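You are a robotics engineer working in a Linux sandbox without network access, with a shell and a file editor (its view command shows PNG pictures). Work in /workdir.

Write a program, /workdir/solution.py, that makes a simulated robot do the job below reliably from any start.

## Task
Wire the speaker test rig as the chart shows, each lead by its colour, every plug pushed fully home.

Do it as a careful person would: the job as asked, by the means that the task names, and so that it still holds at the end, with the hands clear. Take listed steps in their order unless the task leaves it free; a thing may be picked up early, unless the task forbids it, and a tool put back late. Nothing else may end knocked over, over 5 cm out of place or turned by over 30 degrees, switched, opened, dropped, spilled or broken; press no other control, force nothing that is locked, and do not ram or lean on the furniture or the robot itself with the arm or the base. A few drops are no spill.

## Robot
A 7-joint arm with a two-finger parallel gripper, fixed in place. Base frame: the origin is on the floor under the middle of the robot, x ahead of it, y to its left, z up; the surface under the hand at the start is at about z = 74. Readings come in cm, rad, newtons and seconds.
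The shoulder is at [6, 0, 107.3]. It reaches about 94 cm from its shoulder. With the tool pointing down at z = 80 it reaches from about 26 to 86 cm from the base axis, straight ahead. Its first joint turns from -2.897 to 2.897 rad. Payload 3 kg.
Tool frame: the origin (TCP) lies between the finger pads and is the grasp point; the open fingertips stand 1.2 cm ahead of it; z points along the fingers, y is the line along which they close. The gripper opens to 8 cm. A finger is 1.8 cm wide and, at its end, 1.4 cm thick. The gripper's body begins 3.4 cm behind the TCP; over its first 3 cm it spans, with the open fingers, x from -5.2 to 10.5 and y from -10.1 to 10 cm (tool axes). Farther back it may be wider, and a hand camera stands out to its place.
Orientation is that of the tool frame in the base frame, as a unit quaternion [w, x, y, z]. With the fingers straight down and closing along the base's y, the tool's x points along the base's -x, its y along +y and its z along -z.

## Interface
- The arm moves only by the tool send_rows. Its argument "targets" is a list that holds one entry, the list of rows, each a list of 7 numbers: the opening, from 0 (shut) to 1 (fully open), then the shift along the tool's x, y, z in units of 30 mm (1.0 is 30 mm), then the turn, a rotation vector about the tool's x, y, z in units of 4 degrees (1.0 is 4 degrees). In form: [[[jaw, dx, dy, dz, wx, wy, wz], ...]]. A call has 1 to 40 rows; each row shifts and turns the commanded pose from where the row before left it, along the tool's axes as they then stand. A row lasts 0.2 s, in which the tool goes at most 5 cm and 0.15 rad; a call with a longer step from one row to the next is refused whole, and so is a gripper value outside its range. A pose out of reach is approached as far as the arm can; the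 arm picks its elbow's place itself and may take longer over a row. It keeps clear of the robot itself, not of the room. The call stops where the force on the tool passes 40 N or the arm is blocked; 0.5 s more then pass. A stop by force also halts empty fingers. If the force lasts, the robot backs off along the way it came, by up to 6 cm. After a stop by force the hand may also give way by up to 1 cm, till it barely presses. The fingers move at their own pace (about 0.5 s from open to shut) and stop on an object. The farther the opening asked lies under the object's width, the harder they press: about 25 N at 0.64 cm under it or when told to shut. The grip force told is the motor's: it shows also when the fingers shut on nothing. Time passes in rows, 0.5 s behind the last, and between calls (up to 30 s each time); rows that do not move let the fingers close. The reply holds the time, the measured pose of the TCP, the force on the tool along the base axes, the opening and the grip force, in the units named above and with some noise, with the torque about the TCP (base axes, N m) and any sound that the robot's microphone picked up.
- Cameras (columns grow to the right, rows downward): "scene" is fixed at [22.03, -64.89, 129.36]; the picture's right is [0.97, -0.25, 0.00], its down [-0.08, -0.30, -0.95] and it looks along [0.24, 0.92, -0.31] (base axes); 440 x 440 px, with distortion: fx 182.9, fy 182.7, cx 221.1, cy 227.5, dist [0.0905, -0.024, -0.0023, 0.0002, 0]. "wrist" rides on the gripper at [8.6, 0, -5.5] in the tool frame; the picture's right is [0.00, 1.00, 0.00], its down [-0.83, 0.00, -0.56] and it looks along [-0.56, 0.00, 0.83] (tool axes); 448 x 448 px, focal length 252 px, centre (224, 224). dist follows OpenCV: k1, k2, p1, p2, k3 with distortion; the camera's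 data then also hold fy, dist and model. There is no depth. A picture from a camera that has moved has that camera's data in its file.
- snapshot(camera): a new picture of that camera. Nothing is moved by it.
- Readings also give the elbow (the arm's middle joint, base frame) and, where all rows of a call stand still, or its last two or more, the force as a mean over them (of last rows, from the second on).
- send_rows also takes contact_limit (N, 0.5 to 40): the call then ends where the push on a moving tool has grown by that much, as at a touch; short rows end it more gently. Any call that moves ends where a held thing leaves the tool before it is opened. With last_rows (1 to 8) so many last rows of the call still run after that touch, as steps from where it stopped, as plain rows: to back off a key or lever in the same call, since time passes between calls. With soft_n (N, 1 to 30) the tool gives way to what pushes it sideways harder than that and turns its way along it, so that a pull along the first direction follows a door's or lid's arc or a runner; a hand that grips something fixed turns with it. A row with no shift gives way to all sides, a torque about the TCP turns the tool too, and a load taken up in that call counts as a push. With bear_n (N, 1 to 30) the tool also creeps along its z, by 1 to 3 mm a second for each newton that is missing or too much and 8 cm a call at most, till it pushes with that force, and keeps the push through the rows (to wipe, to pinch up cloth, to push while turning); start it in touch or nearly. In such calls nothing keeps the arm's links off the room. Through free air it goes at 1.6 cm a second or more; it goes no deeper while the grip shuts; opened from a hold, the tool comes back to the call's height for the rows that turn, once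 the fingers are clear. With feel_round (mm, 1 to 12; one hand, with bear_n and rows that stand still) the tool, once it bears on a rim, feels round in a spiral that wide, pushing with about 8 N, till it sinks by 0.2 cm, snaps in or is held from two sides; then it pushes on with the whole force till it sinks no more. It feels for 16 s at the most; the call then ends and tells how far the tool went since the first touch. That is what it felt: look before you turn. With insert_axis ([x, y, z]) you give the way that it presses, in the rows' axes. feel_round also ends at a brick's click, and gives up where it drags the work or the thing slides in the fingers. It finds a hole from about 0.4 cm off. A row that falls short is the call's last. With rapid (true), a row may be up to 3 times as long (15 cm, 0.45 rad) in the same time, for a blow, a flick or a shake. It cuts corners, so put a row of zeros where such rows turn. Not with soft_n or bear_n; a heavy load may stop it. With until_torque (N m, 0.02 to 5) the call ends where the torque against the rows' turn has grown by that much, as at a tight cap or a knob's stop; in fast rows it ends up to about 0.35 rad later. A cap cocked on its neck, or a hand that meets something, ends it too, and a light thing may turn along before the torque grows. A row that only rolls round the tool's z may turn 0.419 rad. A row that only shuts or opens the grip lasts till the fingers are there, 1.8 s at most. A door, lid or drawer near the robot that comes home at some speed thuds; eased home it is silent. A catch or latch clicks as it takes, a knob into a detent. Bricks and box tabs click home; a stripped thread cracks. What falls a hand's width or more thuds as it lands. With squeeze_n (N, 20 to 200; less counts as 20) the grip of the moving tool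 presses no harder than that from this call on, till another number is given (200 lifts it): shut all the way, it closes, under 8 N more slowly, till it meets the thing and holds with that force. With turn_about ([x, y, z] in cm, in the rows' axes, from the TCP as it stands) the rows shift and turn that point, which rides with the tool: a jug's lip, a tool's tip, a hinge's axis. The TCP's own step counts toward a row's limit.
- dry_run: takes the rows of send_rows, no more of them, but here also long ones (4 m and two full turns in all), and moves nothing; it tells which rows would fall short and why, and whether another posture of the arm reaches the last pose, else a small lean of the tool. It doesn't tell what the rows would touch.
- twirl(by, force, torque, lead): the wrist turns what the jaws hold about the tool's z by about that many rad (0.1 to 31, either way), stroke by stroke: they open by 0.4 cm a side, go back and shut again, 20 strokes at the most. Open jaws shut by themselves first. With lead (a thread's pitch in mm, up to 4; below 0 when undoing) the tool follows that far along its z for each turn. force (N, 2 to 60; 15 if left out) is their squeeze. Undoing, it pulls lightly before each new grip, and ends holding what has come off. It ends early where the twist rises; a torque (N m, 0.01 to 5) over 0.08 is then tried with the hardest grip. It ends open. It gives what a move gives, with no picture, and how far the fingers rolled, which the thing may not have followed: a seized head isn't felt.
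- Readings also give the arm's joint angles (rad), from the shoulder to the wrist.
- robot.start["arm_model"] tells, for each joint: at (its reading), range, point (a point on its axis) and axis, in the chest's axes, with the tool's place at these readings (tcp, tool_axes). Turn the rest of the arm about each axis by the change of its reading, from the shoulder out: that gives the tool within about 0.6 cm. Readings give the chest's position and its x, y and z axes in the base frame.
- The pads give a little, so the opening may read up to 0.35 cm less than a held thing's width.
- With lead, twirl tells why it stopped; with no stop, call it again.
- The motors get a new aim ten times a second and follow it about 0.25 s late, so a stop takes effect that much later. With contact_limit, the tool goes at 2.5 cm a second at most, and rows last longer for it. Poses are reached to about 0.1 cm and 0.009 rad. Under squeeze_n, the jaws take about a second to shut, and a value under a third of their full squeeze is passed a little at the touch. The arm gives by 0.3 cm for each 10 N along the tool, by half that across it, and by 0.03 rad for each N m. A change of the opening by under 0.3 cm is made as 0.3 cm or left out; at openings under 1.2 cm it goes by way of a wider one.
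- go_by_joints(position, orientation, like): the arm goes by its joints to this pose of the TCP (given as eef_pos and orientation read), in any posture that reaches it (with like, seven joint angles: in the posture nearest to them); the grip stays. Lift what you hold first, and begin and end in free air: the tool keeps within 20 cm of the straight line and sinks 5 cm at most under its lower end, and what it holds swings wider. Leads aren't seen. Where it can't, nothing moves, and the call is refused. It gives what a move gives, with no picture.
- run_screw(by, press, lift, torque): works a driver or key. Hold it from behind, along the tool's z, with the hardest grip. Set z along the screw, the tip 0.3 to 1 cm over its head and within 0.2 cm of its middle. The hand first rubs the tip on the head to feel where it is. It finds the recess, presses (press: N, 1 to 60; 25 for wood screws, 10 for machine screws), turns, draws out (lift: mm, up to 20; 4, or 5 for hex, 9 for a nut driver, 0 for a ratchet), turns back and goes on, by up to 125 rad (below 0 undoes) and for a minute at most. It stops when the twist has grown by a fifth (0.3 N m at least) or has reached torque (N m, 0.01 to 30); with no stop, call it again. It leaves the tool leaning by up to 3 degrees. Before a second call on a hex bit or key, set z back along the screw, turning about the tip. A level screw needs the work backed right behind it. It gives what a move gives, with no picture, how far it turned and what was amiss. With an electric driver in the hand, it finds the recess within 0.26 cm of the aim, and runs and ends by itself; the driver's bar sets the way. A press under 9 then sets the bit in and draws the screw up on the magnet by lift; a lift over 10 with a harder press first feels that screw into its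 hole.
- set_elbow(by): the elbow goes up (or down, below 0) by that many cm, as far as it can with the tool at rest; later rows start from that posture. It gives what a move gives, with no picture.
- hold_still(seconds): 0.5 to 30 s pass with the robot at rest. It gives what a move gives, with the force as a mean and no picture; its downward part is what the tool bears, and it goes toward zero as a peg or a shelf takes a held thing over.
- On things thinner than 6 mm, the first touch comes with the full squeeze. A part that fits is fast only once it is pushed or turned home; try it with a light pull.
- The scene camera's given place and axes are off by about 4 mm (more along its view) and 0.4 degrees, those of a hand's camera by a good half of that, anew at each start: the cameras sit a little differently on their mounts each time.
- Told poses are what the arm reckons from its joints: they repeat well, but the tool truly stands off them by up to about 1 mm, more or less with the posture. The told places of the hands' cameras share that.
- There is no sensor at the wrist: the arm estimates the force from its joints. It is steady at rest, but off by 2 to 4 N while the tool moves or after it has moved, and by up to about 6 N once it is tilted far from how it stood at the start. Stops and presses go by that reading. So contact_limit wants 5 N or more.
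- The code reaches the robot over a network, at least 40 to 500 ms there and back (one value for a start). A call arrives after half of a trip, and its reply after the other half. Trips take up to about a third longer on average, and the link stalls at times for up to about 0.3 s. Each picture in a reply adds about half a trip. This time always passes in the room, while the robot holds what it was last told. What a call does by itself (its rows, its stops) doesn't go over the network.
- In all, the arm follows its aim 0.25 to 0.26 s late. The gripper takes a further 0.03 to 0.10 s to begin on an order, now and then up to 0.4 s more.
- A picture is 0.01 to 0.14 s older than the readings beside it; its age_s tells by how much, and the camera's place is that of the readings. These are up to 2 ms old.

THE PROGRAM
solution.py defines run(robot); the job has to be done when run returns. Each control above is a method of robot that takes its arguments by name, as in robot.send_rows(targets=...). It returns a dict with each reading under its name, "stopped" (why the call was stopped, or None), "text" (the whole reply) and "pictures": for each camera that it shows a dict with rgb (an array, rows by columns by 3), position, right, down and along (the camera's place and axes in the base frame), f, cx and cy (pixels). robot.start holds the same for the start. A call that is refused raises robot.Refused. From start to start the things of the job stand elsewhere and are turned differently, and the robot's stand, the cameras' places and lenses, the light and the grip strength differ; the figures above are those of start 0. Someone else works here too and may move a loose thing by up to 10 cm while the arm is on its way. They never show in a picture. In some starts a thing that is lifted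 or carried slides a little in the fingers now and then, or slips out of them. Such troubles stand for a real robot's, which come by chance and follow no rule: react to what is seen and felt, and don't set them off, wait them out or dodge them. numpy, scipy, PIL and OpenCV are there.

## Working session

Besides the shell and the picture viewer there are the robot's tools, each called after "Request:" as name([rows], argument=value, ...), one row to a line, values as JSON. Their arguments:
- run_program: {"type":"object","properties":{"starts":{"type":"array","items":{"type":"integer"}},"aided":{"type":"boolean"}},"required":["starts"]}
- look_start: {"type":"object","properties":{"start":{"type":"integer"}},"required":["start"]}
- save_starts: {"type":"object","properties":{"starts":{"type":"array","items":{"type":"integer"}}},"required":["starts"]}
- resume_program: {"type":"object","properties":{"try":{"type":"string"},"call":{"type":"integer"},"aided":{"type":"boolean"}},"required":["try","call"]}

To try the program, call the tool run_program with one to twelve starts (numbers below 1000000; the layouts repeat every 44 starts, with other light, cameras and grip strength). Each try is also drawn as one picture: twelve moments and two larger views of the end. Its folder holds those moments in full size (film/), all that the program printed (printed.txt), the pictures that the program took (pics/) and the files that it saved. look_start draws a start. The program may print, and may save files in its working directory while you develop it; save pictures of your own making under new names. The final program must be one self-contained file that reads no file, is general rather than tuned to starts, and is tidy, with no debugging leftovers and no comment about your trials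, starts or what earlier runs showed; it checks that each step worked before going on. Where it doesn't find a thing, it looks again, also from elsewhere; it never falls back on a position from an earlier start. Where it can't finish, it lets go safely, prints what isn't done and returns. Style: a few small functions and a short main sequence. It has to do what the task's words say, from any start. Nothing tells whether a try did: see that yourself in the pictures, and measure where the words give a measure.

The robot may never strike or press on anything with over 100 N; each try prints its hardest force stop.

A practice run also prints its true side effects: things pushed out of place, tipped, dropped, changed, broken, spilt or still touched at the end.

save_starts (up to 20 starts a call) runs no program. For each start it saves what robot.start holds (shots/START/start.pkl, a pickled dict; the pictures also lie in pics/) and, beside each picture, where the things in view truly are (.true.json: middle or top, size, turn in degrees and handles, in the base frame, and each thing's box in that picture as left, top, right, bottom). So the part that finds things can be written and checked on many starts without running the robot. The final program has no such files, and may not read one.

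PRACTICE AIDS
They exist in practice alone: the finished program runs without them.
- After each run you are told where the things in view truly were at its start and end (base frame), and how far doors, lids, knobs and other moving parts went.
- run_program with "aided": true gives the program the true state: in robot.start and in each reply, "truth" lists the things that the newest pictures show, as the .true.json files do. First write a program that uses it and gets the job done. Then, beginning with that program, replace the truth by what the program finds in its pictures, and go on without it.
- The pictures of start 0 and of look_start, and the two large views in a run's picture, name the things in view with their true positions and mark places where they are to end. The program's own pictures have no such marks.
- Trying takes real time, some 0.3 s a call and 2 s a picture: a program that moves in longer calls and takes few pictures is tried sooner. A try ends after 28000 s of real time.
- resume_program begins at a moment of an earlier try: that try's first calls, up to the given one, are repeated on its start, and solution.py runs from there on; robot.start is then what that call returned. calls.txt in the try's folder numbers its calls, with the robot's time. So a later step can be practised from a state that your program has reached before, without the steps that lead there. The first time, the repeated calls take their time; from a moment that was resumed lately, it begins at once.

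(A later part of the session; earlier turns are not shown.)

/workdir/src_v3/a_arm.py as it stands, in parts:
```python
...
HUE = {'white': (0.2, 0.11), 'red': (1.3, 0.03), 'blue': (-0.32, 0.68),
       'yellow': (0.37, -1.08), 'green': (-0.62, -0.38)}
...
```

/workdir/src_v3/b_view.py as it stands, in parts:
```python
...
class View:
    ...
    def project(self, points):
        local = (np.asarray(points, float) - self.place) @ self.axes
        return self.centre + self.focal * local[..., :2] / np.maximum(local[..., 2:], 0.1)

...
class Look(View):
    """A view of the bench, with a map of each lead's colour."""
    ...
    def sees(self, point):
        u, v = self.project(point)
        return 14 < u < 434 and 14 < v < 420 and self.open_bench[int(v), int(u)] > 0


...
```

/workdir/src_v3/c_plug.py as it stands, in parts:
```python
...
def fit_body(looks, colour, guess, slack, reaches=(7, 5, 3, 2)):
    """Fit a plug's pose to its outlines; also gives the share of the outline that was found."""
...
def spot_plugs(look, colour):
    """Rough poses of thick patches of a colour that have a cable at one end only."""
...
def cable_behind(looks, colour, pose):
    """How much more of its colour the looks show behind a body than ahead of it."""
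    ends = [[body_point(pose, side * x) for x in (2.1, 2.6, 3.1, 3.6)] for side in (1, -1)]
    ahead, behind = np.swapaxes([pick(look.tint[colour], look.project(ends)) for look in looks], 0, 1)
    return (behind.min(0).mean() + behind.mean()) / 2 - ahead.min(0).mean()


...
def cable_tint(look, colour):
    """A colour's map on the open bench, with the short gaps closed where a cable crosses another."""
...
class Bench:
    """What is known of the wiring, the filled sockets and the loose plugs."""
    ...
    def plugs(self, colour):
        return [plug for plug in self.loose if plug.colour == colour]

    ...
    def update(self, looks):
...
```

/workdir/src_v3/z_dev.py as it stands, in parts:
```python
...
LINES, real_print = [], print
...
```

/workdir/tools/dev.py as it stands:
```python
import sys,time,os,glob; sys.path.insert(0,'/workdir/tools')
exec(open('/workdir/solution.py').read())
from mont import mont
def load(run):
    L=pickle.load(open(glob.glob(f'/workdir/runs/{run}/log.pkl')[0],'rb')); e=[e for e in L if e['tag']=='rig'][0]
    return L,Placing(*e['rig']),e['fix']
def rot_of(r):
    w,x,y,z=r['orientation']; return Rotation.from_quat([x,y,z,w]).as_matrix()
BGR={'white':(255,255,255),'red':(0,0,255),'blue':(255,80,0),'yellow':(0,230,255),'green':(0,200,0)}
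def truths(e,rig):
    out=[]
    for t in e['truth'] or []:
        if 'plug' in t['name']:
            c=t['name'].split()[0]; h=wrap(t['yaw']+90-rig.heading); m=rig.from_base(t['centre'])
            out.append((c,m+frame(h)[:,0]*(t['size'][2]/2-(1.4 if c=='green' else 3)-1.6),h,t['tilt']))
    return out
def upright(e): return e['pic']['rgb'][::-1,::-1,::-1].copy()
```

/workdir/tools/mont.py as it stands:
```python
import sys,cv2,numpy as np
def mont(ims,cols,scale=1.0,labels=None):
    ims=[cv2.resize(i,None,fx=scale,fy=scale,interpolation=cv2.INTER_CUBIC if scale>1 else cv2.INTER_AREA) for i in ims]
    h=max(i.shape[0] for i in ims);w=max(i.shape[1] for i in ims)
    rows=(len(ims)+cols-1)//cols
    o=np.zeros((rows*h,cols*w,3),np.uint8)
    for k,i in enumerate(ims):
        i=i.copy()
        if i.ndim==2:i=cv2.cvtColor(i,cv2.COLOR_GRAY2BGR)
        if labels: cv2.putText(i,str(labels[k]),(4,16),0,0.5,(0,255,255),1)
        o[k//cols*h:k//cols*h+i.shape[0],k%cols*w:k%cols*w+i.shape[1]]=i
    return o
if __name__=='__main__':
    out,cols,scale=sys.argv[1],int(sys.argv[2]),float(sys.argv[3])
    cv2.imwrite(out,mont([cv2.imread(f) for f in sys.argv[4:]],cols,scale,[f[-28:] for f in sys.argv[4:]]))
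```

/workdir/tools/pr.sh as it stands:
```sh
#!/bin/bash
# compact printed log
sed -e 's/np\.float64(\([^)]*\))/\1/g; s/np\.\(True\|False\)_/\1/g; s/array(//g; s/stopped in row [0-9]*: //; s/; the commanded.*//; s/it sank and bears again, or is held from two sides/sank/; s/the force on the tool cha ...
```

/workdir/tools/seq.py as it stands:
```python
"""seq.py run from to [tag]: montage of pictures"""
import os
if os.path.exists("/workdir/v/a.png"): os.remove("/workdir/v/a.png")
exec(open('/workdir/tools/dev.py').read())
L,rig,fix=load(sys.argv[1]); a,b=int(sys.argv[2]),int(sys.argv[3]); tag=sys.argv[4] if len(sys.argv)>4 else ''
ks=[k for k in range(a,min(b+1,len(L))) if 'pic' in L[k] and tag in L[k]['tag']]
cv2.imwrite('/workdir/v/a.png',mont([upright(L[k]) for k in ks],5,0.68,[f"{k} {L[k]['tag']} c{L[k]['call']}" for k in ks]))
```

```bash
cd /workdir && bash tools/pr.sh 031_start89 | grep "^==" | cut -c1-130; python3 tools/seq.py 031_start89 12 66 look_down
```

```text
== 14 red 1 [-8.8 -9.2 74.7 24.5 0.5 0.5] cost 0.00 at [-0.5 -0. 0.9] head 24 tilt 15 w 3.0 side 0.0 fit
== 20 red 3 [ -6. -15.2 74.7 0.5 1.9 -0.1] cost 0.00 at [-0.5 0. 0.9] head 1 tilt 15 w 3.0 side 0.0 fit
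== 26 white 0 [-10.3 -24.6 74.7 -5.4 0.7 -0.9] cost 0.08 at [-0.5 -0. 0.9] head -5 tilt 15 w 2.3 side 0.0 fit
== 32 white 2 [-11.5 -30.6 74.6 -63.7 0.2 5.3] cost 0.09 at [-0.5 0. 1. ] head -64 tilt 15 w 2.3 side 0.0 fit
== 41 blue 4 [ -8.2 -43.2 74.7 -10. 1.1 -2.8] cost 0.00 at [-0.5 -0. 0.9] head -10 tilt 15 w 3.0 side 0.0 fit
== 47 blue 6 [ -9.1 -48.9 74.7 -55.2 0.6 6.9] cost 0.00 at [-0.5 0. 1. ] head -55 tilt 15 w 3.0 side 0.0 fit
== 54 yellow 7 [-15.7 -24.9 74.7 -49.4 0.2 4.6] cost 0.03 at [-0.5 0. 0.9] head -49 tilt 15 w 3.0 side 0.0 fit
== 71 green 8 [ -7.8 -56.3 74.7 34.9 -0.3 -9.3] cost 0.02 at [-0.5 -0. 1. ] head 35 tilt 15 w 3.0 side 0.0 fit
== 86 green 9 [ -3.9 -61.6 74.6 8.5 1.5 -0.8] cost 0.07 at [-0.5 -0. 1. ] head 9 tilt 20 w 3.0 side 0.0 fit
```

View /workdir/v/a.png

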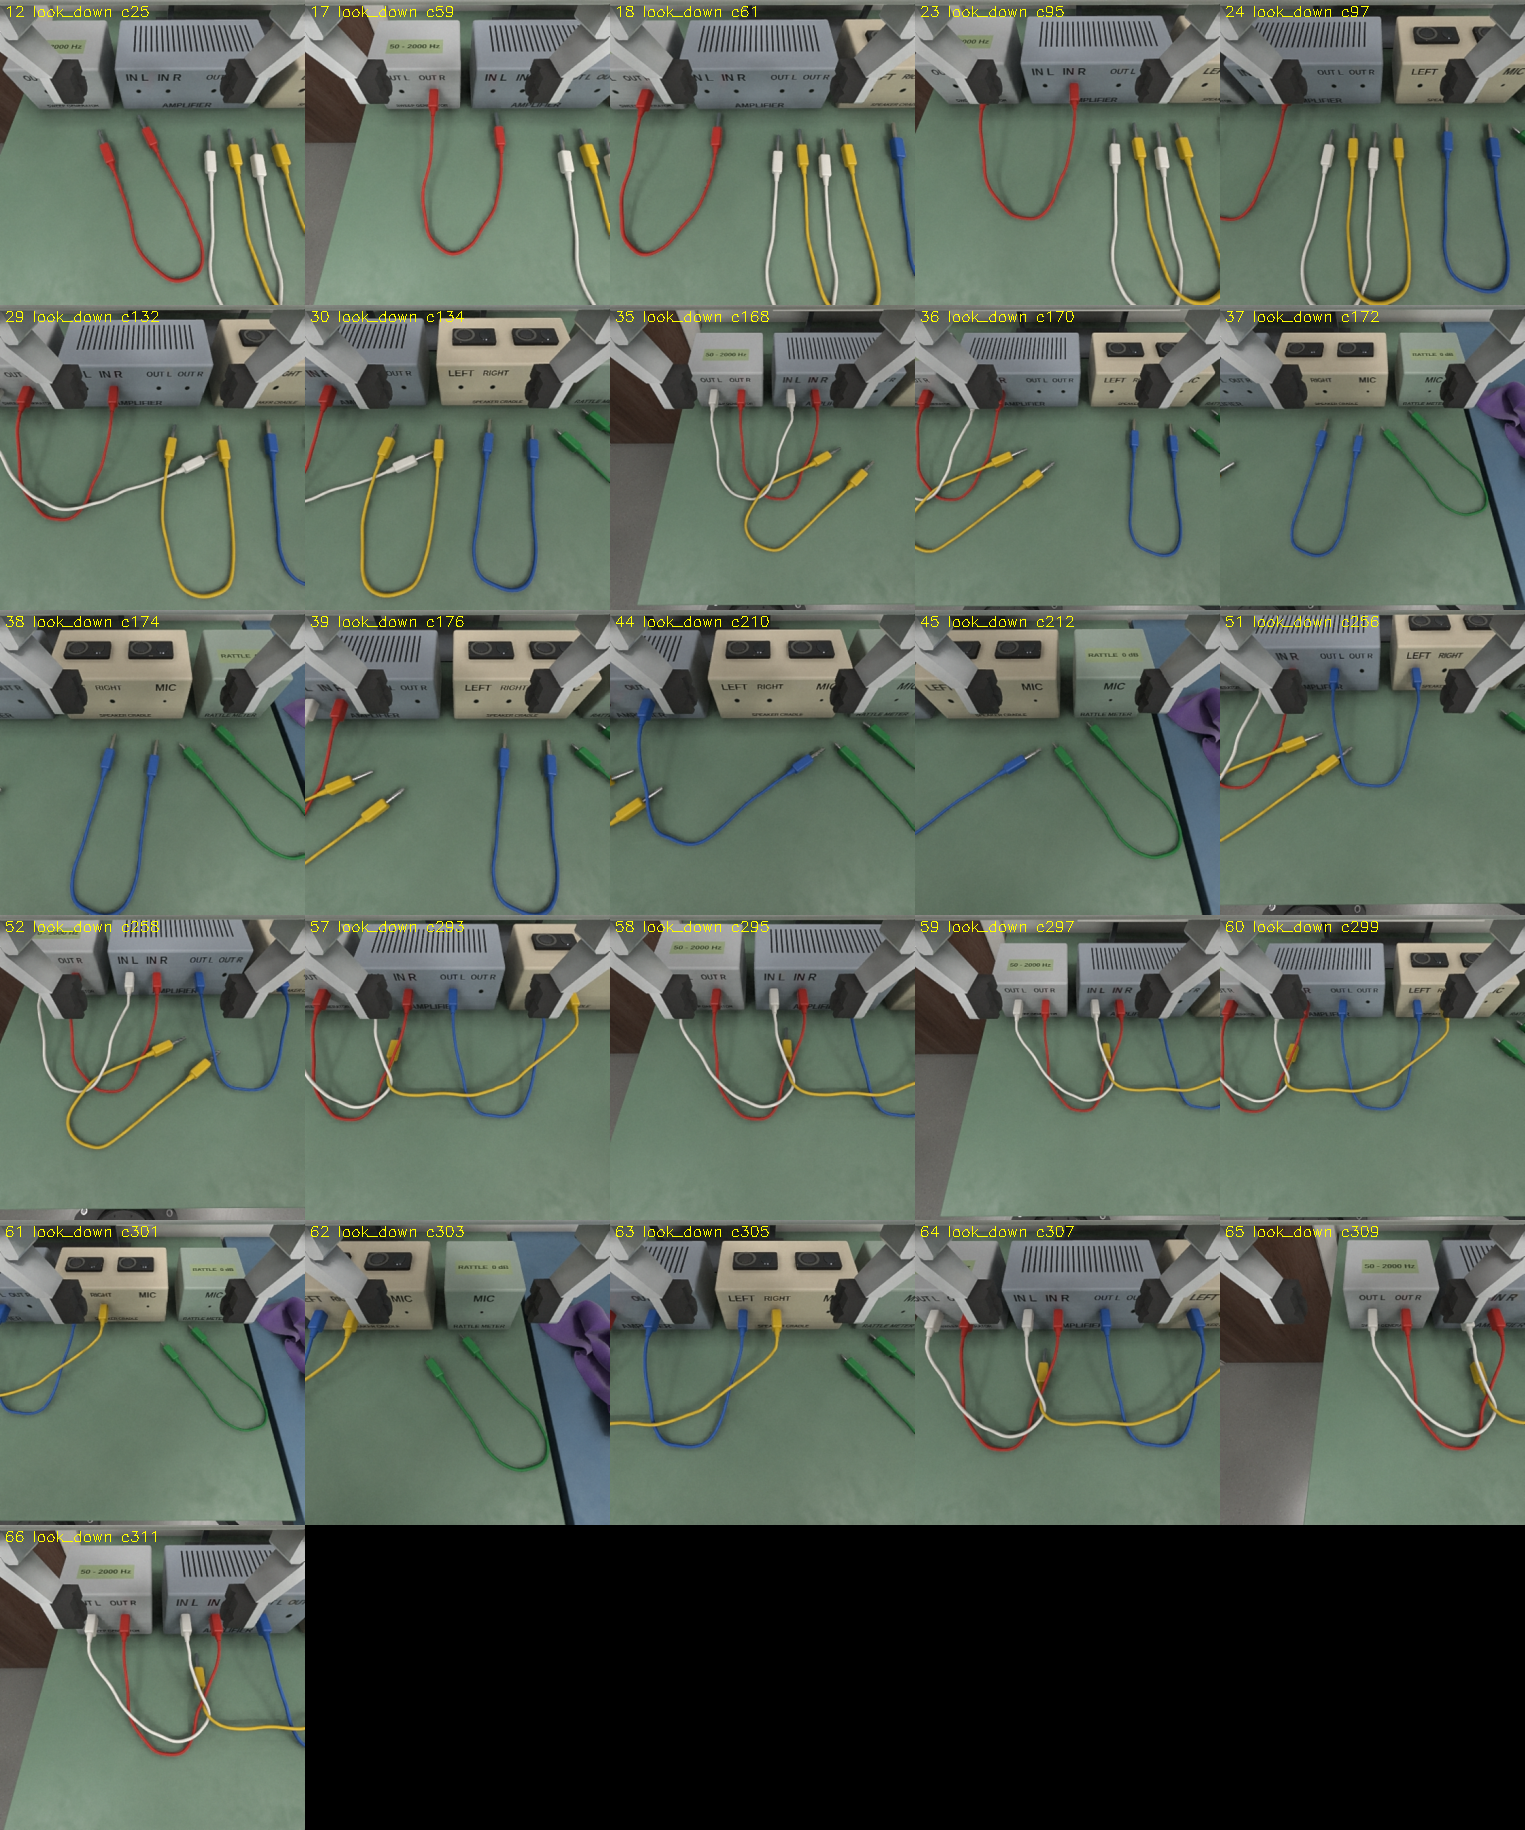

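```bash
cd /workdir && cat tools/top.py | head -20; python3 tools/top.py 031_start89 031_start51 031_start55 031_start68 031_start69 031_start74 031_start44 031_start46; cat > /tmp/d.py <<'E'
exec(open('/workdir/tools/dev.py').read())
L,rig,fix=load('031_start89')
for ks in ((57,58),(59,60,61),(62,63,64,65),(66,67,68,69)):
    looks=[Look(L[k]['pic'],fix,rig) for k in ks if 'pic' in L[k]]
    for look in looks:
        for rough in spot_plugs(look,'yellow'):
            showing=[l for l in looks if l.sees(rough.pose[:3])]
            if showing:
                pose,share=fit_body(showing,'yellow',rough.pose,(2,2,.3,30,6,8))
                real_print(ks,rough.pose.round(1),round(rough.score,2),pose.round(1),round(share,2),round(cable_behind(showing,'yellow',pose),2))
E
python3 /tmp/d.py
```

```text
exec(open('/workdir/tools/dev.py').read())
print=real_print
def top(L,rig,fix,ks):
    S=8; xs=np.arange(2,-42,-1/S); ys=np.arange(12,-74,-1/S)
    G=np.stack(np.meshgrid(xs,ys,CABLE_Z,indexing='ij'),-1)[:,:,0]
    best=np.full(G.shape[:2],1e9); out=np.zeros(G.shape[:2]+(3,),np.uint8)
    for k in ks:
        l=Look(L[k]['pic'],fix,rig); px=l.project(G); d=np.abs(G[...,1]-l.place[1])
        ok=(px>1).all(-1)&(px<446).all(-1)&(d<best); best[ok]=d[ok]; out[ok]=pick(l.rgb,px)[ok][:,::-1]
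    return out
ims=[]
for run in sys.argv[1:]:
    L,rig,fix=load(run); ks=[k for k in range(14) if L[k]['tag']=='look_down'][:3]
    im=top(L,rig,fix,ks); cv2.putText(im,run,(5,20),0,0.6,(0,255,255),1); ims.append(im)
if len(ims)%2: ims.append(ims[0]*0)
cv2.imwrite('/workdir/v/a.png',np.vstack([np.hstack(ims[i:i+2]) for i in range(0,len(ims),2)]))
(57, 58) [ -7.4 -16.1  74.7   0.    0.    0. ] 1.06 [ -8.4 -16.1  74.8  -5.9  -1.3  -1. ] 0.67 0.0
(59, 60, 61) [ -7.6 -16.3  74.7   0.    0.    0. ] 0.89 [ -8.5 -16.1  74.8  -4.6  -2.8  -4.4] 0.7 0.0
(62, 63, 64, 65) [ -8.2 -16.   74.7   0.    0.    0. ] 1.17 [ -8.8 -16.1  74.8  -1.4  -3.9   3.3] 0.8 0.45
(62, 63, 64, 65) [ -8.5 -15.5  74.7  10.    0.    0. ] 1.1 [ -8.3 -15.9  73.7  -2.6  -4.9   2.5] 0.54 0.13
(66, 67, 68, 69) [ -8.3 -16.3  74.7   0.    0.    0. ] 0.98 [ -8.8 -16.   74.8  -3.1  -2.3   1.6] 0.74 0.0
(66, 67, 68, 69) [ -8.3 -15.8  74.7 -10.    0.    0. ] 1.07 [ -8.8 -16.   74.8  -3.2  -2.3   1.8] 0.74 0.0
```

View /workdir/v/a.png

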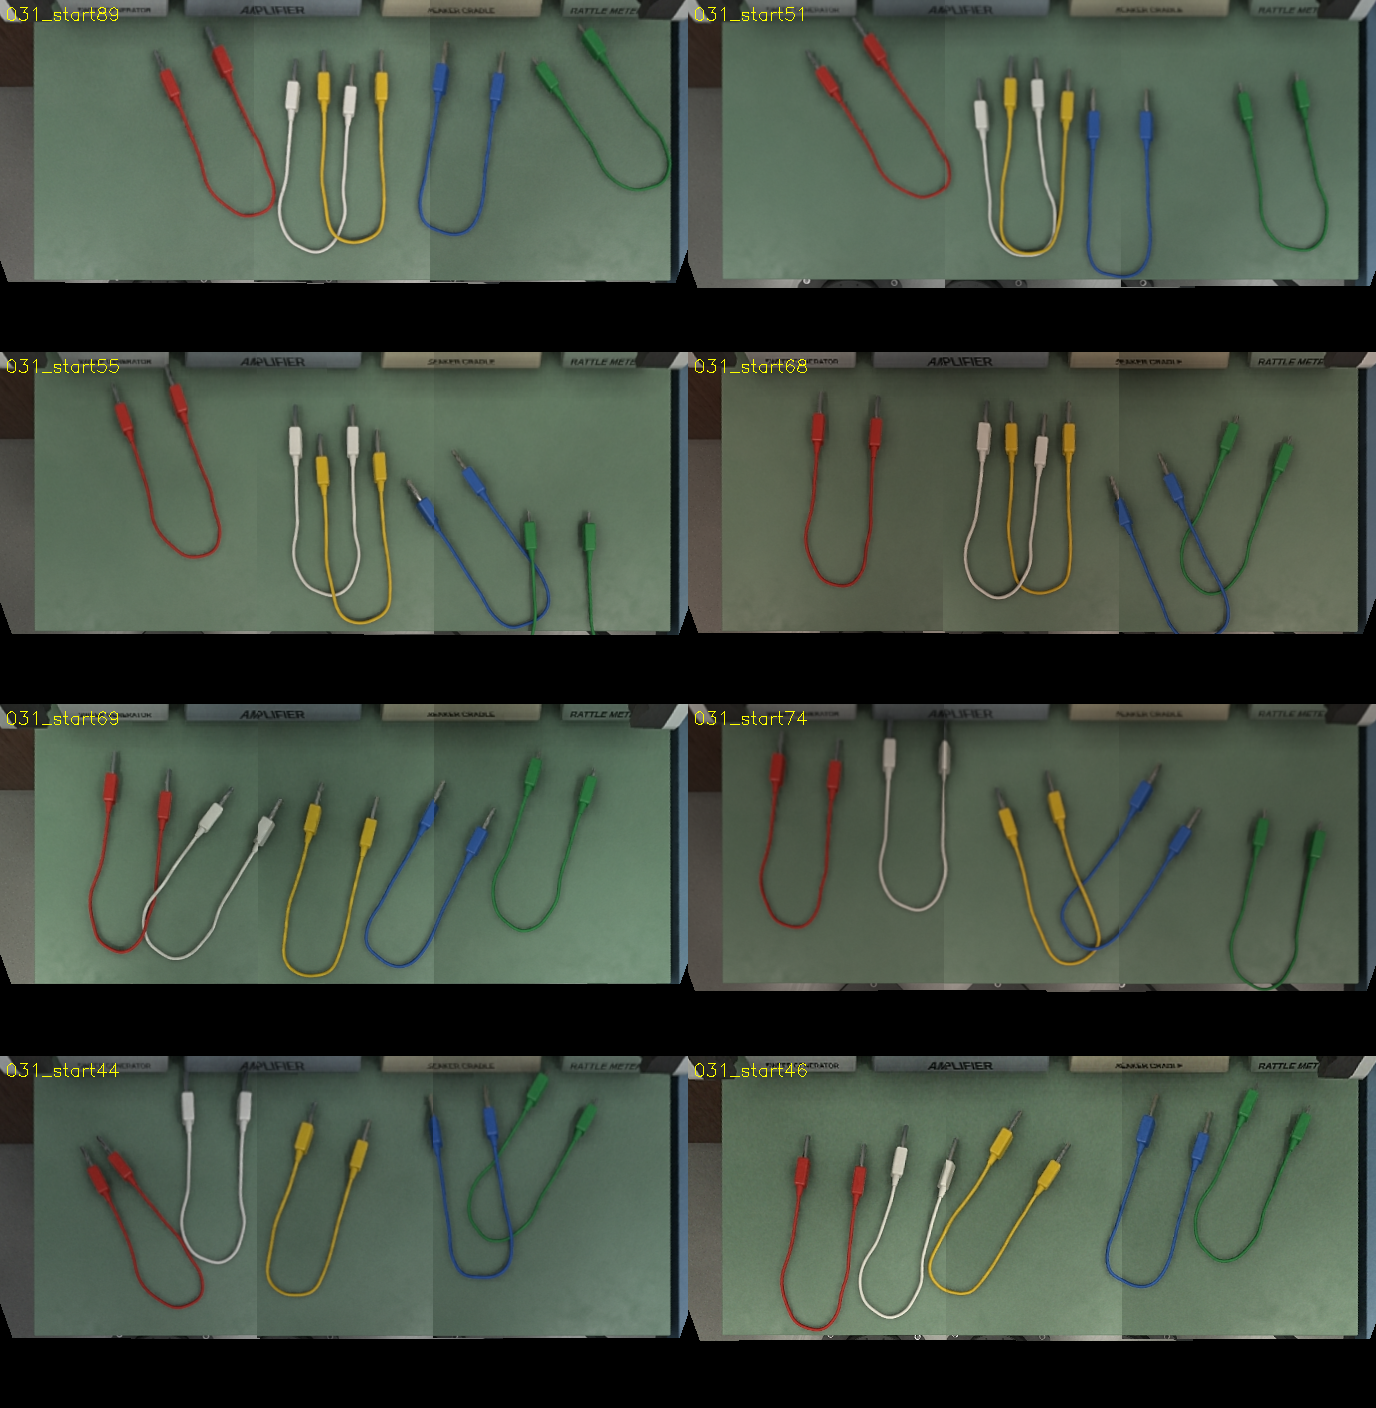

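```bash
cd /workdir && python3 tools/show.py 031_start69 26 30 36 84 && cp v/a.png v/b.png && python3 tools/show.py 031_start69 92 100 104 108; bash tools/pr.sh 031_start69 | sed -n '/== 104/,$p' | cut -c1-200 | head -30
```

```text
== 104 white 0 [-12.5 -14.7 74.9 -35.1 0.6 0.1] cost 2.32 at [-11.9 1.8 0.6] head -54 tilt 20 w 2.2 side 0.0 CABLE
 above [ -0.06 -0.1 -0. -14.09 0.09 -0.89] 0.43
 short 0.07
 opening 0.24 force 34
 put down at [-35.9 -16.9 75.5]
 [554] short in ['move', 'creep', 'put_down']: can: row 30 (row 30: the arm would meet the robot's body; short by 0.3 cm and 0.017 rad)
joints all
 [558] short in ['move', 'creep', 'let_go']: can: row 3 (row 3: the arm would meet the robot's body; short by 0.5 cm and 0.0 rad)
joints allow a
 NOT PLUGGED
== 108 white 0 [-21.2 -12.6 74.8 23.6 -3.3 -1.5] cost 0.10 at [-0.5 0. 0.9] head 24 tilt 15 w 3.0 side 0.0 fit
 above [ 0.08 0.02 -0.01 0.43 -0.47 1.58] 0.86
 short 0.15
 opening 1.33 force 22
 held [ 0.34 0.05 -1.23 -0.01 -18.38 0.08] 0.82 guess [ 0.21 -0. -1.18 0. -15. 0. ] front -18.4
 hole [ 0. -0.02 -0.02]
 feel [1.89 0.03 0.07] sank
 push 24.7, past home 0.72
 gap 0 white 0.07 share 0.81 dy 0.02 pitch 0 roll 0 1
== 114 white 2 [-16.8 -18.7 74.8 -68.3 1.1 6.6] cost 0.00 at [-0.5 0. 0.9] head -68 tilt 15 w 3.0 side 0.0 fit
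 above [ 0.13 0.08 -0.02 1.28 -1.3 -1.82] 0.76
 short 0.14
 opening 1.33 force 22
 lift at [ 0.1 -0. ]
 held [ 0.53 0.06 -1.17 -0.02 -14.66 0.03] 0.81 guess [ 0.3 0. -1.05 0. -15. 0. ] front -14.7
 hole [ 0. -0.01 0.02]
 feel [1.99 0.05 0.05] sank
 push 23.6, past home 0.71
 gap 2 white 0.02 share 0.82 dy -0.03 pitch -0 roll 0 1
 gap 0 white 0.10 share 0.85 dy -0.02 pitch -0 roll -2 2
```

View /workdir/v/b.png

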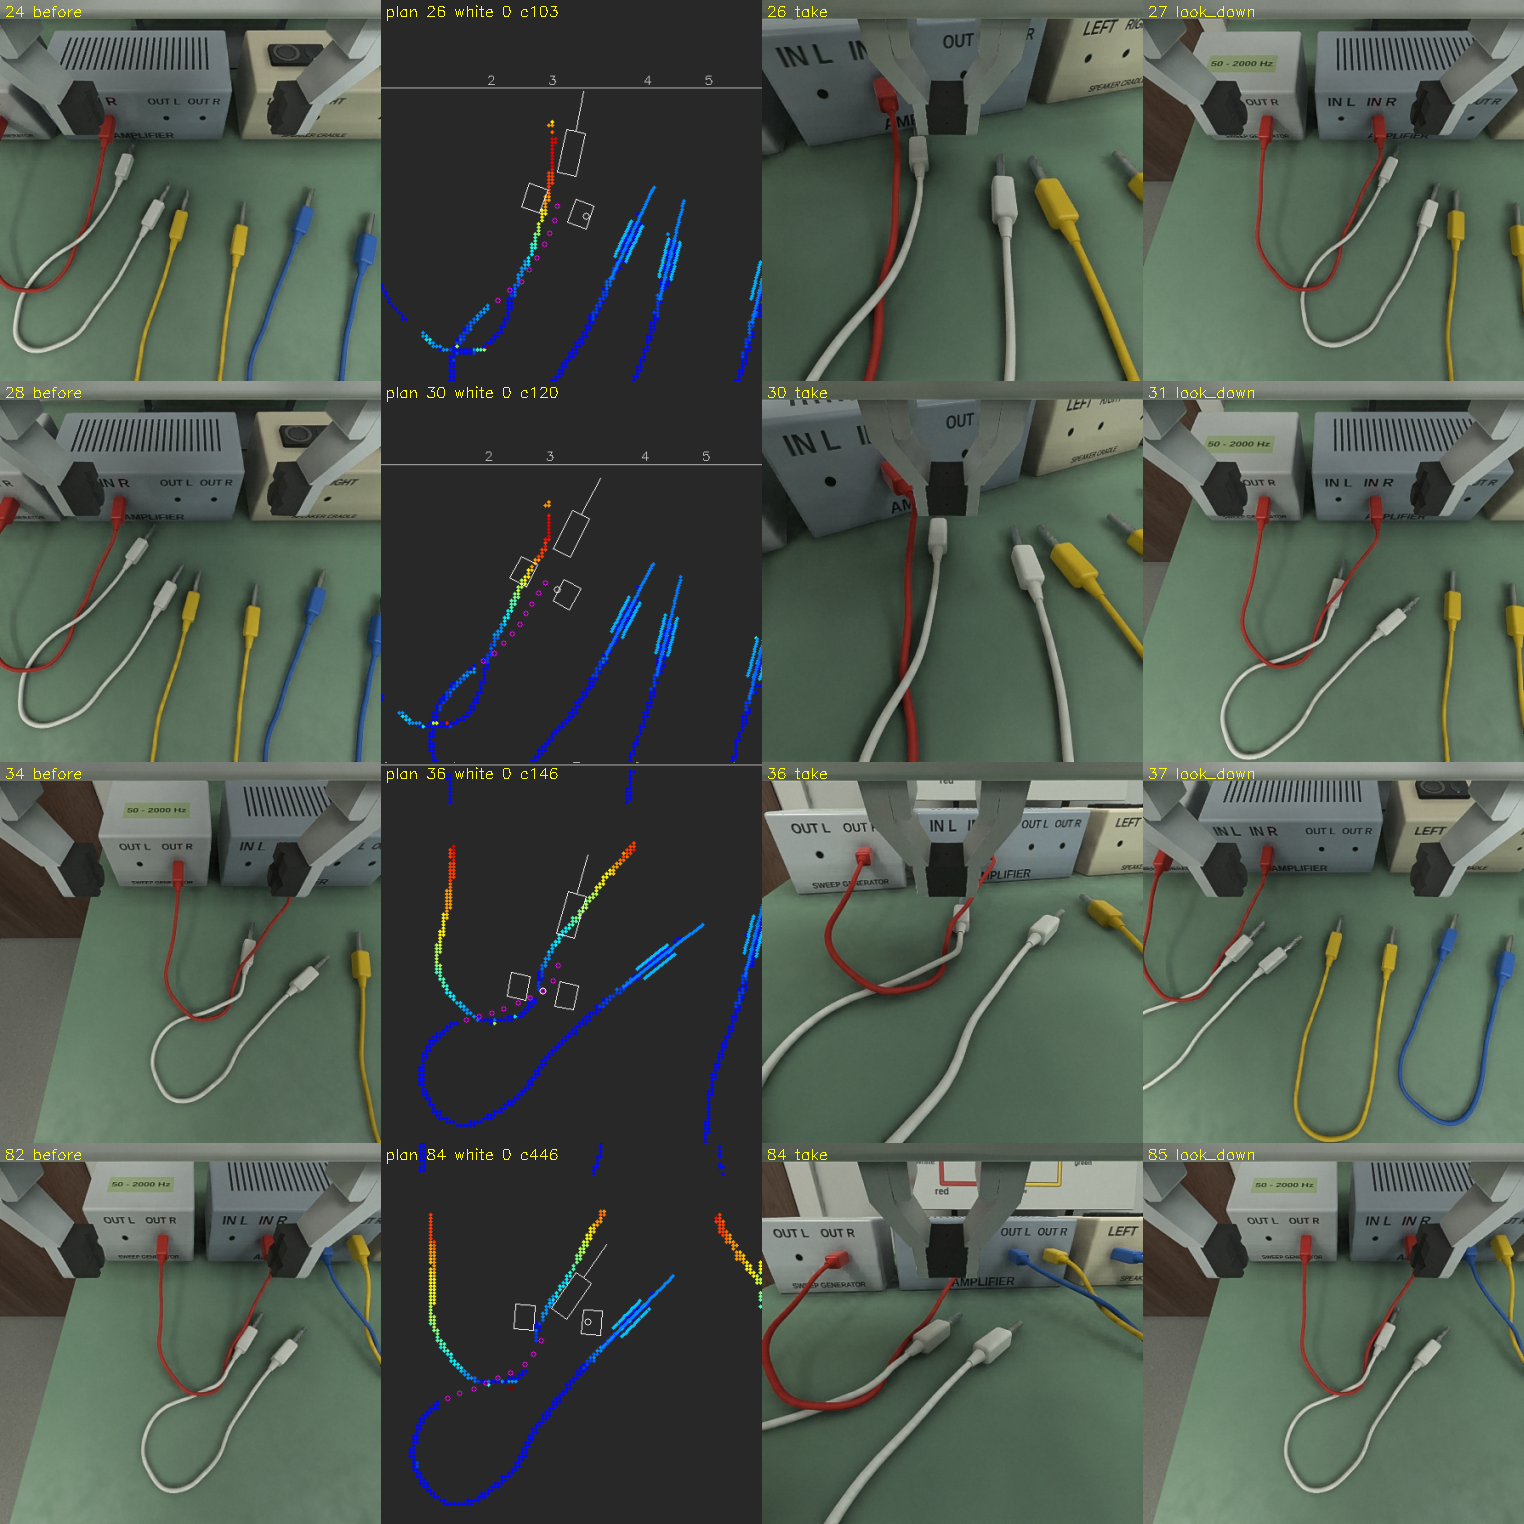

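View /workdir/v/a.png

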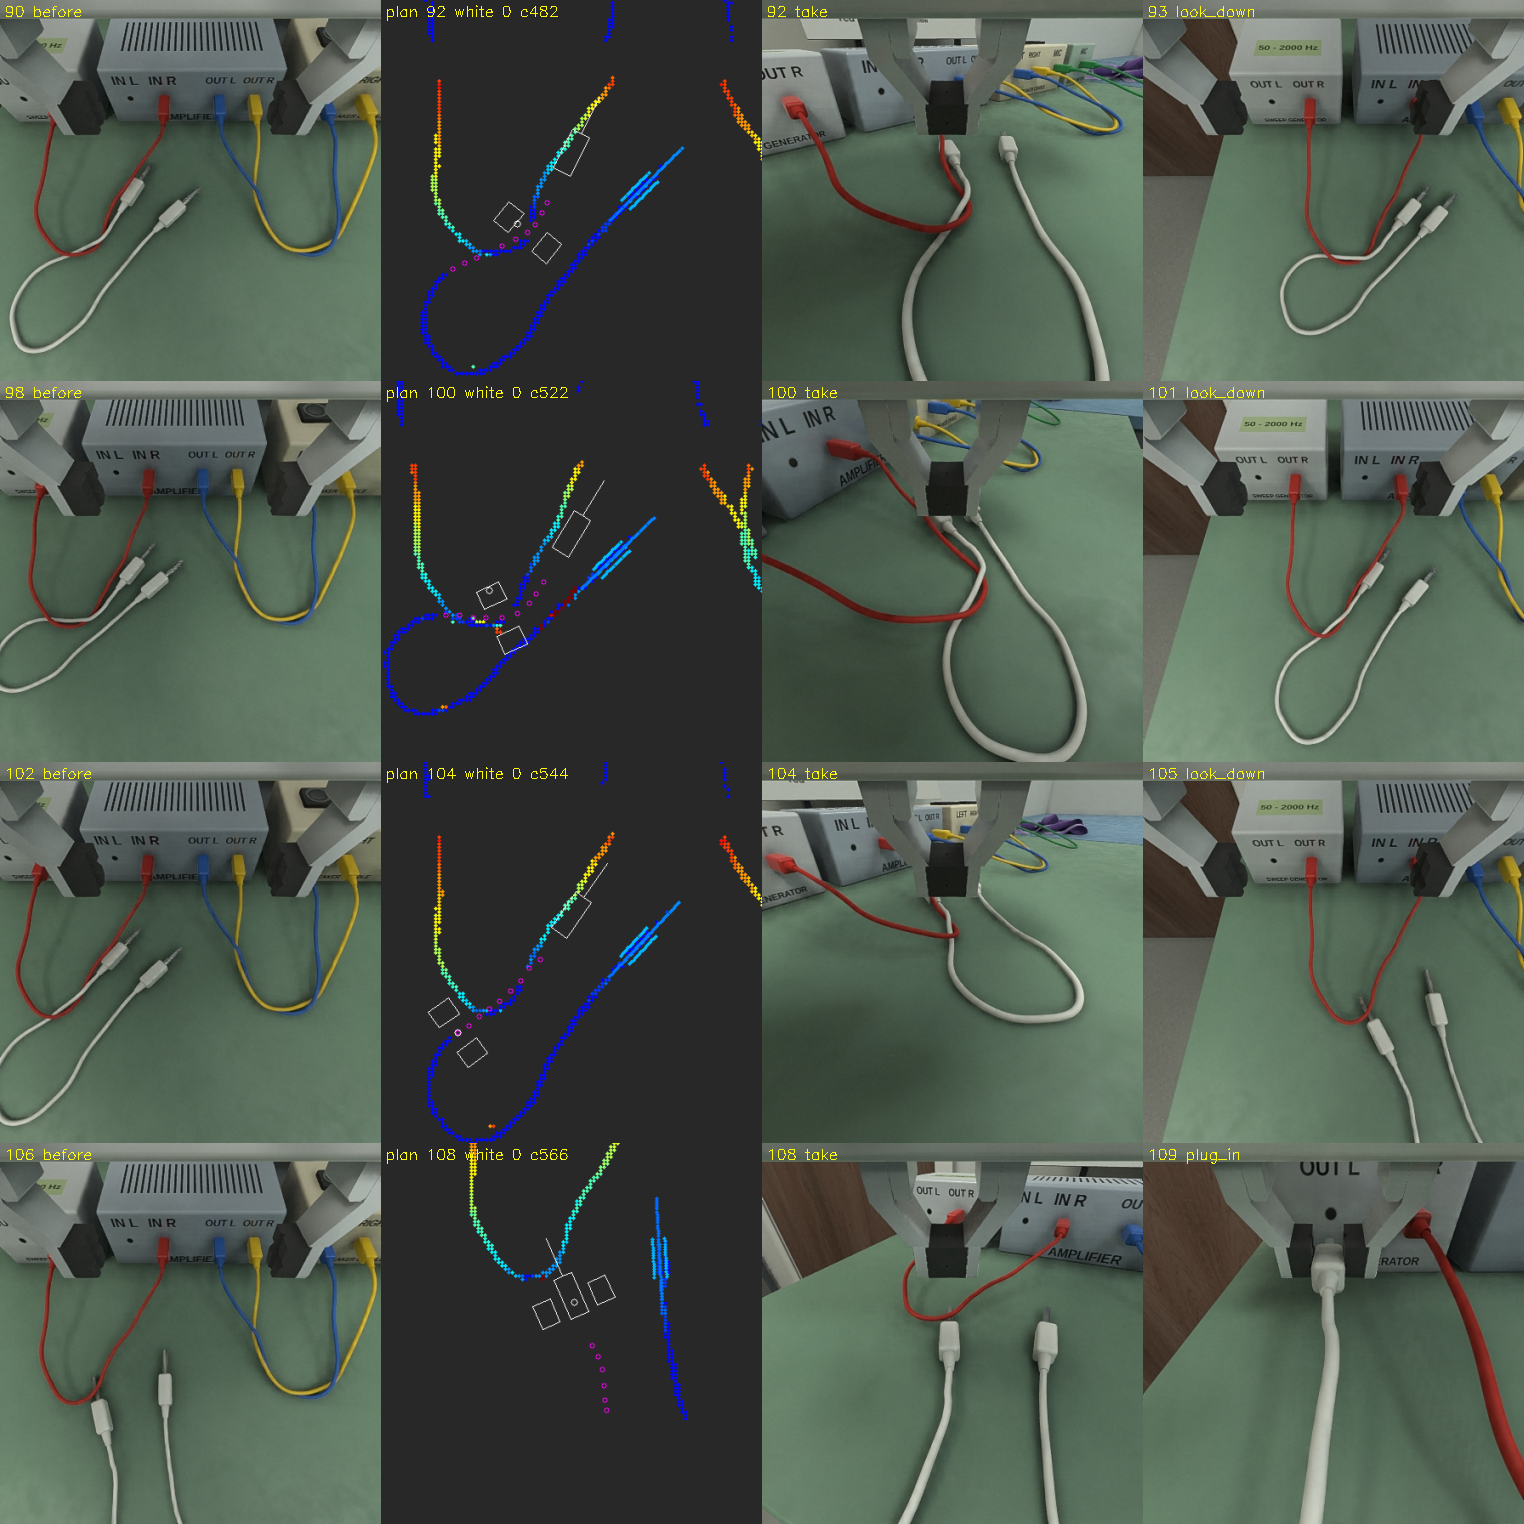

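```bash
cd /workdir && cat > /tmp/d.py <<'E'
exec(open('/workdir/tools/dev.py').read())
seen=set()
for d in sorted(glob.glob('/workdir/runs/0*_start*'),reverse=True):
    run=d.split('/')[-1]; n=int(run.split('start')[1])
    try: L,rig,fix=load(run)
    except Exception: continue
    if not any(e['tag']=='read_chart' for e in L): continue
    if n in seen or (n%44 in {s%44 for s in seen} and n%44 not in (1,7,11,24)): continue
    seen.add(n)
    ks=[k for k in range(min(len(L),20)) if L[k]['tag']=='look_down'][:3]
    looks=[Look(L[k]['pic'],fix,rig) for k in ks]
    b=Bench(['white','red','white','red','blue','yellow','blue','yellow','green','green']); b.update(looks)
    votes=Counter()
    for look in looks:
        for lower in HUE:
            gap=cable_tint(look,lower)-look.tint[lower]>0.5
            for upper in HUE:
                if upper!=lower: votes[upper[0]+'/'+lower[0]]+=int(look.tint[upper][gap].sum())
    real_print(run,n%44,''.join(p.colour[0] for p in sorted(b.loose,key=lambda p:-p.pose[1])),{k:v for k,v in votes.items() if v>2})
E
python3 /tmp/d.py
```

```text
031_start89 1 rrwywybbgg {'y/w': 40, 'w/y': 4}
031_start86 42 rrwwyybbgg {'r/w': 12, 'w/r': 10}
031_start74 30 rrwwyybbgg {'y/b': 13, 'w/g': 39}
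031_start73 29 rrwwybybgg {'w/b': 6}
031_start69 25 rrwwyybbgg {'r/w': 10, 'w/r': 72}
031_start68 24 rrwywybbgg {'b/g': 40}
031_start55 11 rrwywybbgg {'y/w': 25, 'g/b': 33, 'w/y': 17, 'b/g': 26}
031_start54 10 rrwwyybbgg {}
031_start51 7 rrwywybbgg {'w/y': 14}
031_start49 5 rrwwyybbgg {}
031_start46 2 rrwwyybbgg {}
031_start44 0 rrwwyybbgg {'b/g': 39}
021_start61 17 rrwwyybbgg {}
021_start45 1 rrwywybbgg {'y/w': 28, 'w/y': 11}
021_start43 43 rrwwyybbgg {}
021_start41 41 rrwwyybbgg {}
021_start40 40 rrwwyybbgg {'y/b': 38}
021_start39 39 rrwwyybbgg {'w/r': 4, 'w/y': 29}
021_start38 38 rrwwyybbgg {'y/w': 4, 'w/b': 8, 'w/y': 4}
021_start37 37 rrwwyybbgg {'g/b': 3, 'b/g': 40}
021_start35 35 rrwwyybbgg {}
021_start34 34 rrwwyybbgg {'y/w': 6, 'w/y': 47}
021_start33 33 rrwwyybbgg {'y/b': 18, 'w/y': 107}
019_start8 8 rrwwbybygg {}
019_start6 6 rrwwyybbgg {'w/b': 4, 'w/g': 8}
019_start4 4 rrwwyybbgg {}
019_start32 32 rrwwbybygg {}
019_start28 28 rrwwybybgg {'y/b': 8}
019_start27 27 rrwwyybbgg {'y/w': 29}
019_start23 23 rrwwyybbgg {'b/y': 9}
019_start20 20 rrwwyybbgg {}
019_start18 18 rrwwyybbgg {'g/w': 60, 'w/g': 14}
015_start9 9 rrwwyybgbg {}
015_start3 3 rwrwyybbgg {'w/r': 5, 'b/y': 3}
015_start24 24 rrwywybbgg {'y/w': 13, 'b/g': 38}
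015_start22 22 rrwwyybbgg {}
015_start21 21 rrwwyybbgg {'w/b': 4, 'b/y': 18}
015_start19 19 rrwwyybbgg {'b/w': 40, 'w/b': 44}
015_start15 15 rrwwyybbgg {'w/b': 5, 'g/b': 16, 'b/y': 23, 'b/g': 18}
015_start14 14 rrwwyybgbg {'g/b': 19, 'w/g': 8}
015_start13 13 rwrwyybbgg {'r/w': 20, 'w/r': 73}
015_start12 12 rrwwyybbgg {'g/w': 8, 'w/b': 13}
015_start11 11 rrwywybbgg {'y/w': 8, 'g/w': 4, 'g/b': 33, 'b/g': 19}
013_start7 7 rrwywybbgg {'w/y': 7}
013_start26 26 rrwwyybbgg {'y/b': 11, 'b/y': 9}
013_start16 16 rrwwyybbgg {'r/w': 12, 'y/w': 126, 'w/r': 17, 'y/b': 21, 'w/y': 73, 'b/y': 33}
011_start36 36 rrwywybbgg {'w/y': 11}
```

```bash
cd /workdir && cat > /tmp/d.py <<'E'
exec(open('/workdir/tools/dev.py').read())
def whole(look,plugs,k):
    mask=(look.tint[plugs[0].colour]>0.5).astype(np.uint8)
    if k>1: mask=cv2.erode(mask,np.ones((k,k)))
    _,lab=cv2.connectedComponents(mask)
    if not all(look.sees(p.pose[:3]) for p in plugs): return '-'
    a,b=[lab[tuple(look.project(p.pose[:3]).astype(int)[::-1])] for p in plugs]
    return 'Y' if a==b>0 else 'n'
for d in sorted(glob.glob('/workdir/runs/0*_start*'),key=lambda d:int(d.split('start')[1])%44):
    run=d.split('/')[-1]; n=int(run.split('start')[1])
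    if n%44 not in (1,7,11,24,36,3,13,29,28,8,32,9,14): continue
    try: L,rig,fix=load(run)
    except Exception: continue
    if not any(e['tag']=='read_chart' for e in L): continue
    ks=[k for k in range(min(len(L),20)) if L[k]['tag']=='look_down'][:3]
    looks=[Look(L[k]['pic'],fix,rig) for k in ks]
    b=Bench(['white','red','white','red','blue','yellow','blue','yellow','green','green']); b.update(looks)
    real_print(run,n%44,''.join(p.colour[0] for p in sorted(b.loose,key=lambda p:-p.pose[1])),'  '.join(c[0]+':'+'/'.join(''.join(whole(l,b.plugs(c),k) for l in looks) for k in (1,2,3)) for c in HUE if len(b.plugs(c))==2))
E
python3 /tmp/d.py; python3 tools/top.py 011_start36 015_start3 015_start13 031_start73 019_start28 019_start8 019_start32 015_start9 015_start14 013_start16
```

```text
021_start45 1 rrwywybbgg w:-nn/-nn/-nn  r:-YY/-YY/-Yn  b:YY-/YY-/YY-  y:nY-/nY-/nn-  g:Y--/Y--/n--
031_start89 1 rrwywybbgg w:-nn/-nn/-nn  r:-YY/-YY/-Yn  b:YY-/YY-/Yn-  y:nY-/nY-/nn-  g:Y--/Y--/n--
015_start3 3 rwrwyybbgg w:-nn/-nn/-nn  r:-nn/-nn/-nn  b:nn-/nn-/nn-  y:-nn/-nn/-nn  g:n--/n--/n--
031_start51 7 rrwywybbgg w:-nn/-nn/-nn  r:-YY/-YY/-nn  b:YY-/YY-/YY-  y:nY-/nY-/nn-  g:Y--/Y--/n--
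013_start7 7 rrwywybbgg w:-nn/-nn/-nn  r:-YY/-YY/-nn  b:YY-/YY-/Yn-  y:nY-/nY-/nn-  g:Y--/Y--/n--
019_start8 8 rrwwbybygg w:-YY/-YY/-Yn  r:--Y/--Y/--n  b:nn-/nn-/nn-  y:nn-/nn-/nn-  g:Y--/Y--/n--
015_start9 9 rrwwyybgbg w:-YY/-YY/-Yn  r:--Y/--Y/--n  b:nn-/nn-/nn-  y:nn-/nn-/nn-  g:nn-/nn-/nn-
015_start11 11 rrwywybbgg w:-nn/-nn/-nn  r:-YY/-YY/-nn  b:nn-/nn-/nn-  y:nY-/nY-/nn-  g:n--/n--/n--
031_start55 11 rrwywybbgg w:-nn/-nn/-nn  r:--Y/--Y/--n  b:nn-/nn-/nn-  y:nY-/nY-/nn-  g:n--/n--/n--
011_start13 13 rwrwyybbgg w:-nn/-nn/-nn  r:-nn/-nn/-nn  b:YY-/YY-/YY-  y:nY-/nY-/nn-  g:Y--/Y--/Y--
015_start13 13 rwrwyybbgg w:-nn/-nn/-nn  r:-nn/-nn/-nn  b:YY-/YY-/Yn-  y:-Y-/-Y-/-n-  g:Y--/Y--/Y--
013_start13 13 rwrwyybbgg w:-nn/-nn/-nn  r:-nn/-nn/-nn  b:YY-/YY-/YY-  y:nY-/nY-/nn-  g:Y--/Y--/Y--
015_start14 14 rrwwyybgbg w:-YY/-YY/-Yn  r:--Y/--Y/--Y  b:nn-/nn-/nn-  y:YYn/YYn/nnn  g:nn-/nn-/nn-
031_start68 24 rrwywybbgg w:-YY/-YY/-nn  r:-nY/-nY/-nY  b:nn-/nn-/nn-  y:nn-/nn-/nn-  g:n--/n--/n--
015_start24 24 rrwywybbgg w:-YY/-YY/-Yn  r:--Y/--Y/--Y  b:nn-/nn-/nn-  y:nn-/nn-/nn-  g:n--/n--/n--
019_start28 28 rrwwybybgg w:-nY/-nY/-nn  r:--Y/--Y/--Y  b:YY-/YY-/Yn-  y:nnn/nnn/nnn  g:Y--/Y--/n--
019_start29 29 rrwwybybgg w:-YY/-YY/-YY  r:--Y/--Y/--n  b:nn-/nn-/nn-  y:nnn/nnn/nnn  g:Y--/Y--/n--
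031_start73 29 rrwwybybgg w:-YY/-YY/-Yn  r:--Y/--Y/--Y  b:nn-/nn-/nn-  y:nnn/nnn/nnn  g:Y--/Y--/n--
019_start32 32 rrwwbybygg w:-YY/-YY/-nn  r:--Y/--Y/--Y  b:nn-/nn-/nn-  y:nn-/nn-/nn-  g:Y--/Y--/Y--
011_start36 36 rrwywybbgg w:-YY/-YY/-nn  r:--n/--n/--n  b:YY-/YY-/Yn-  y:-nn/-nn/-nn  g:Y--/Y--/Y--
```

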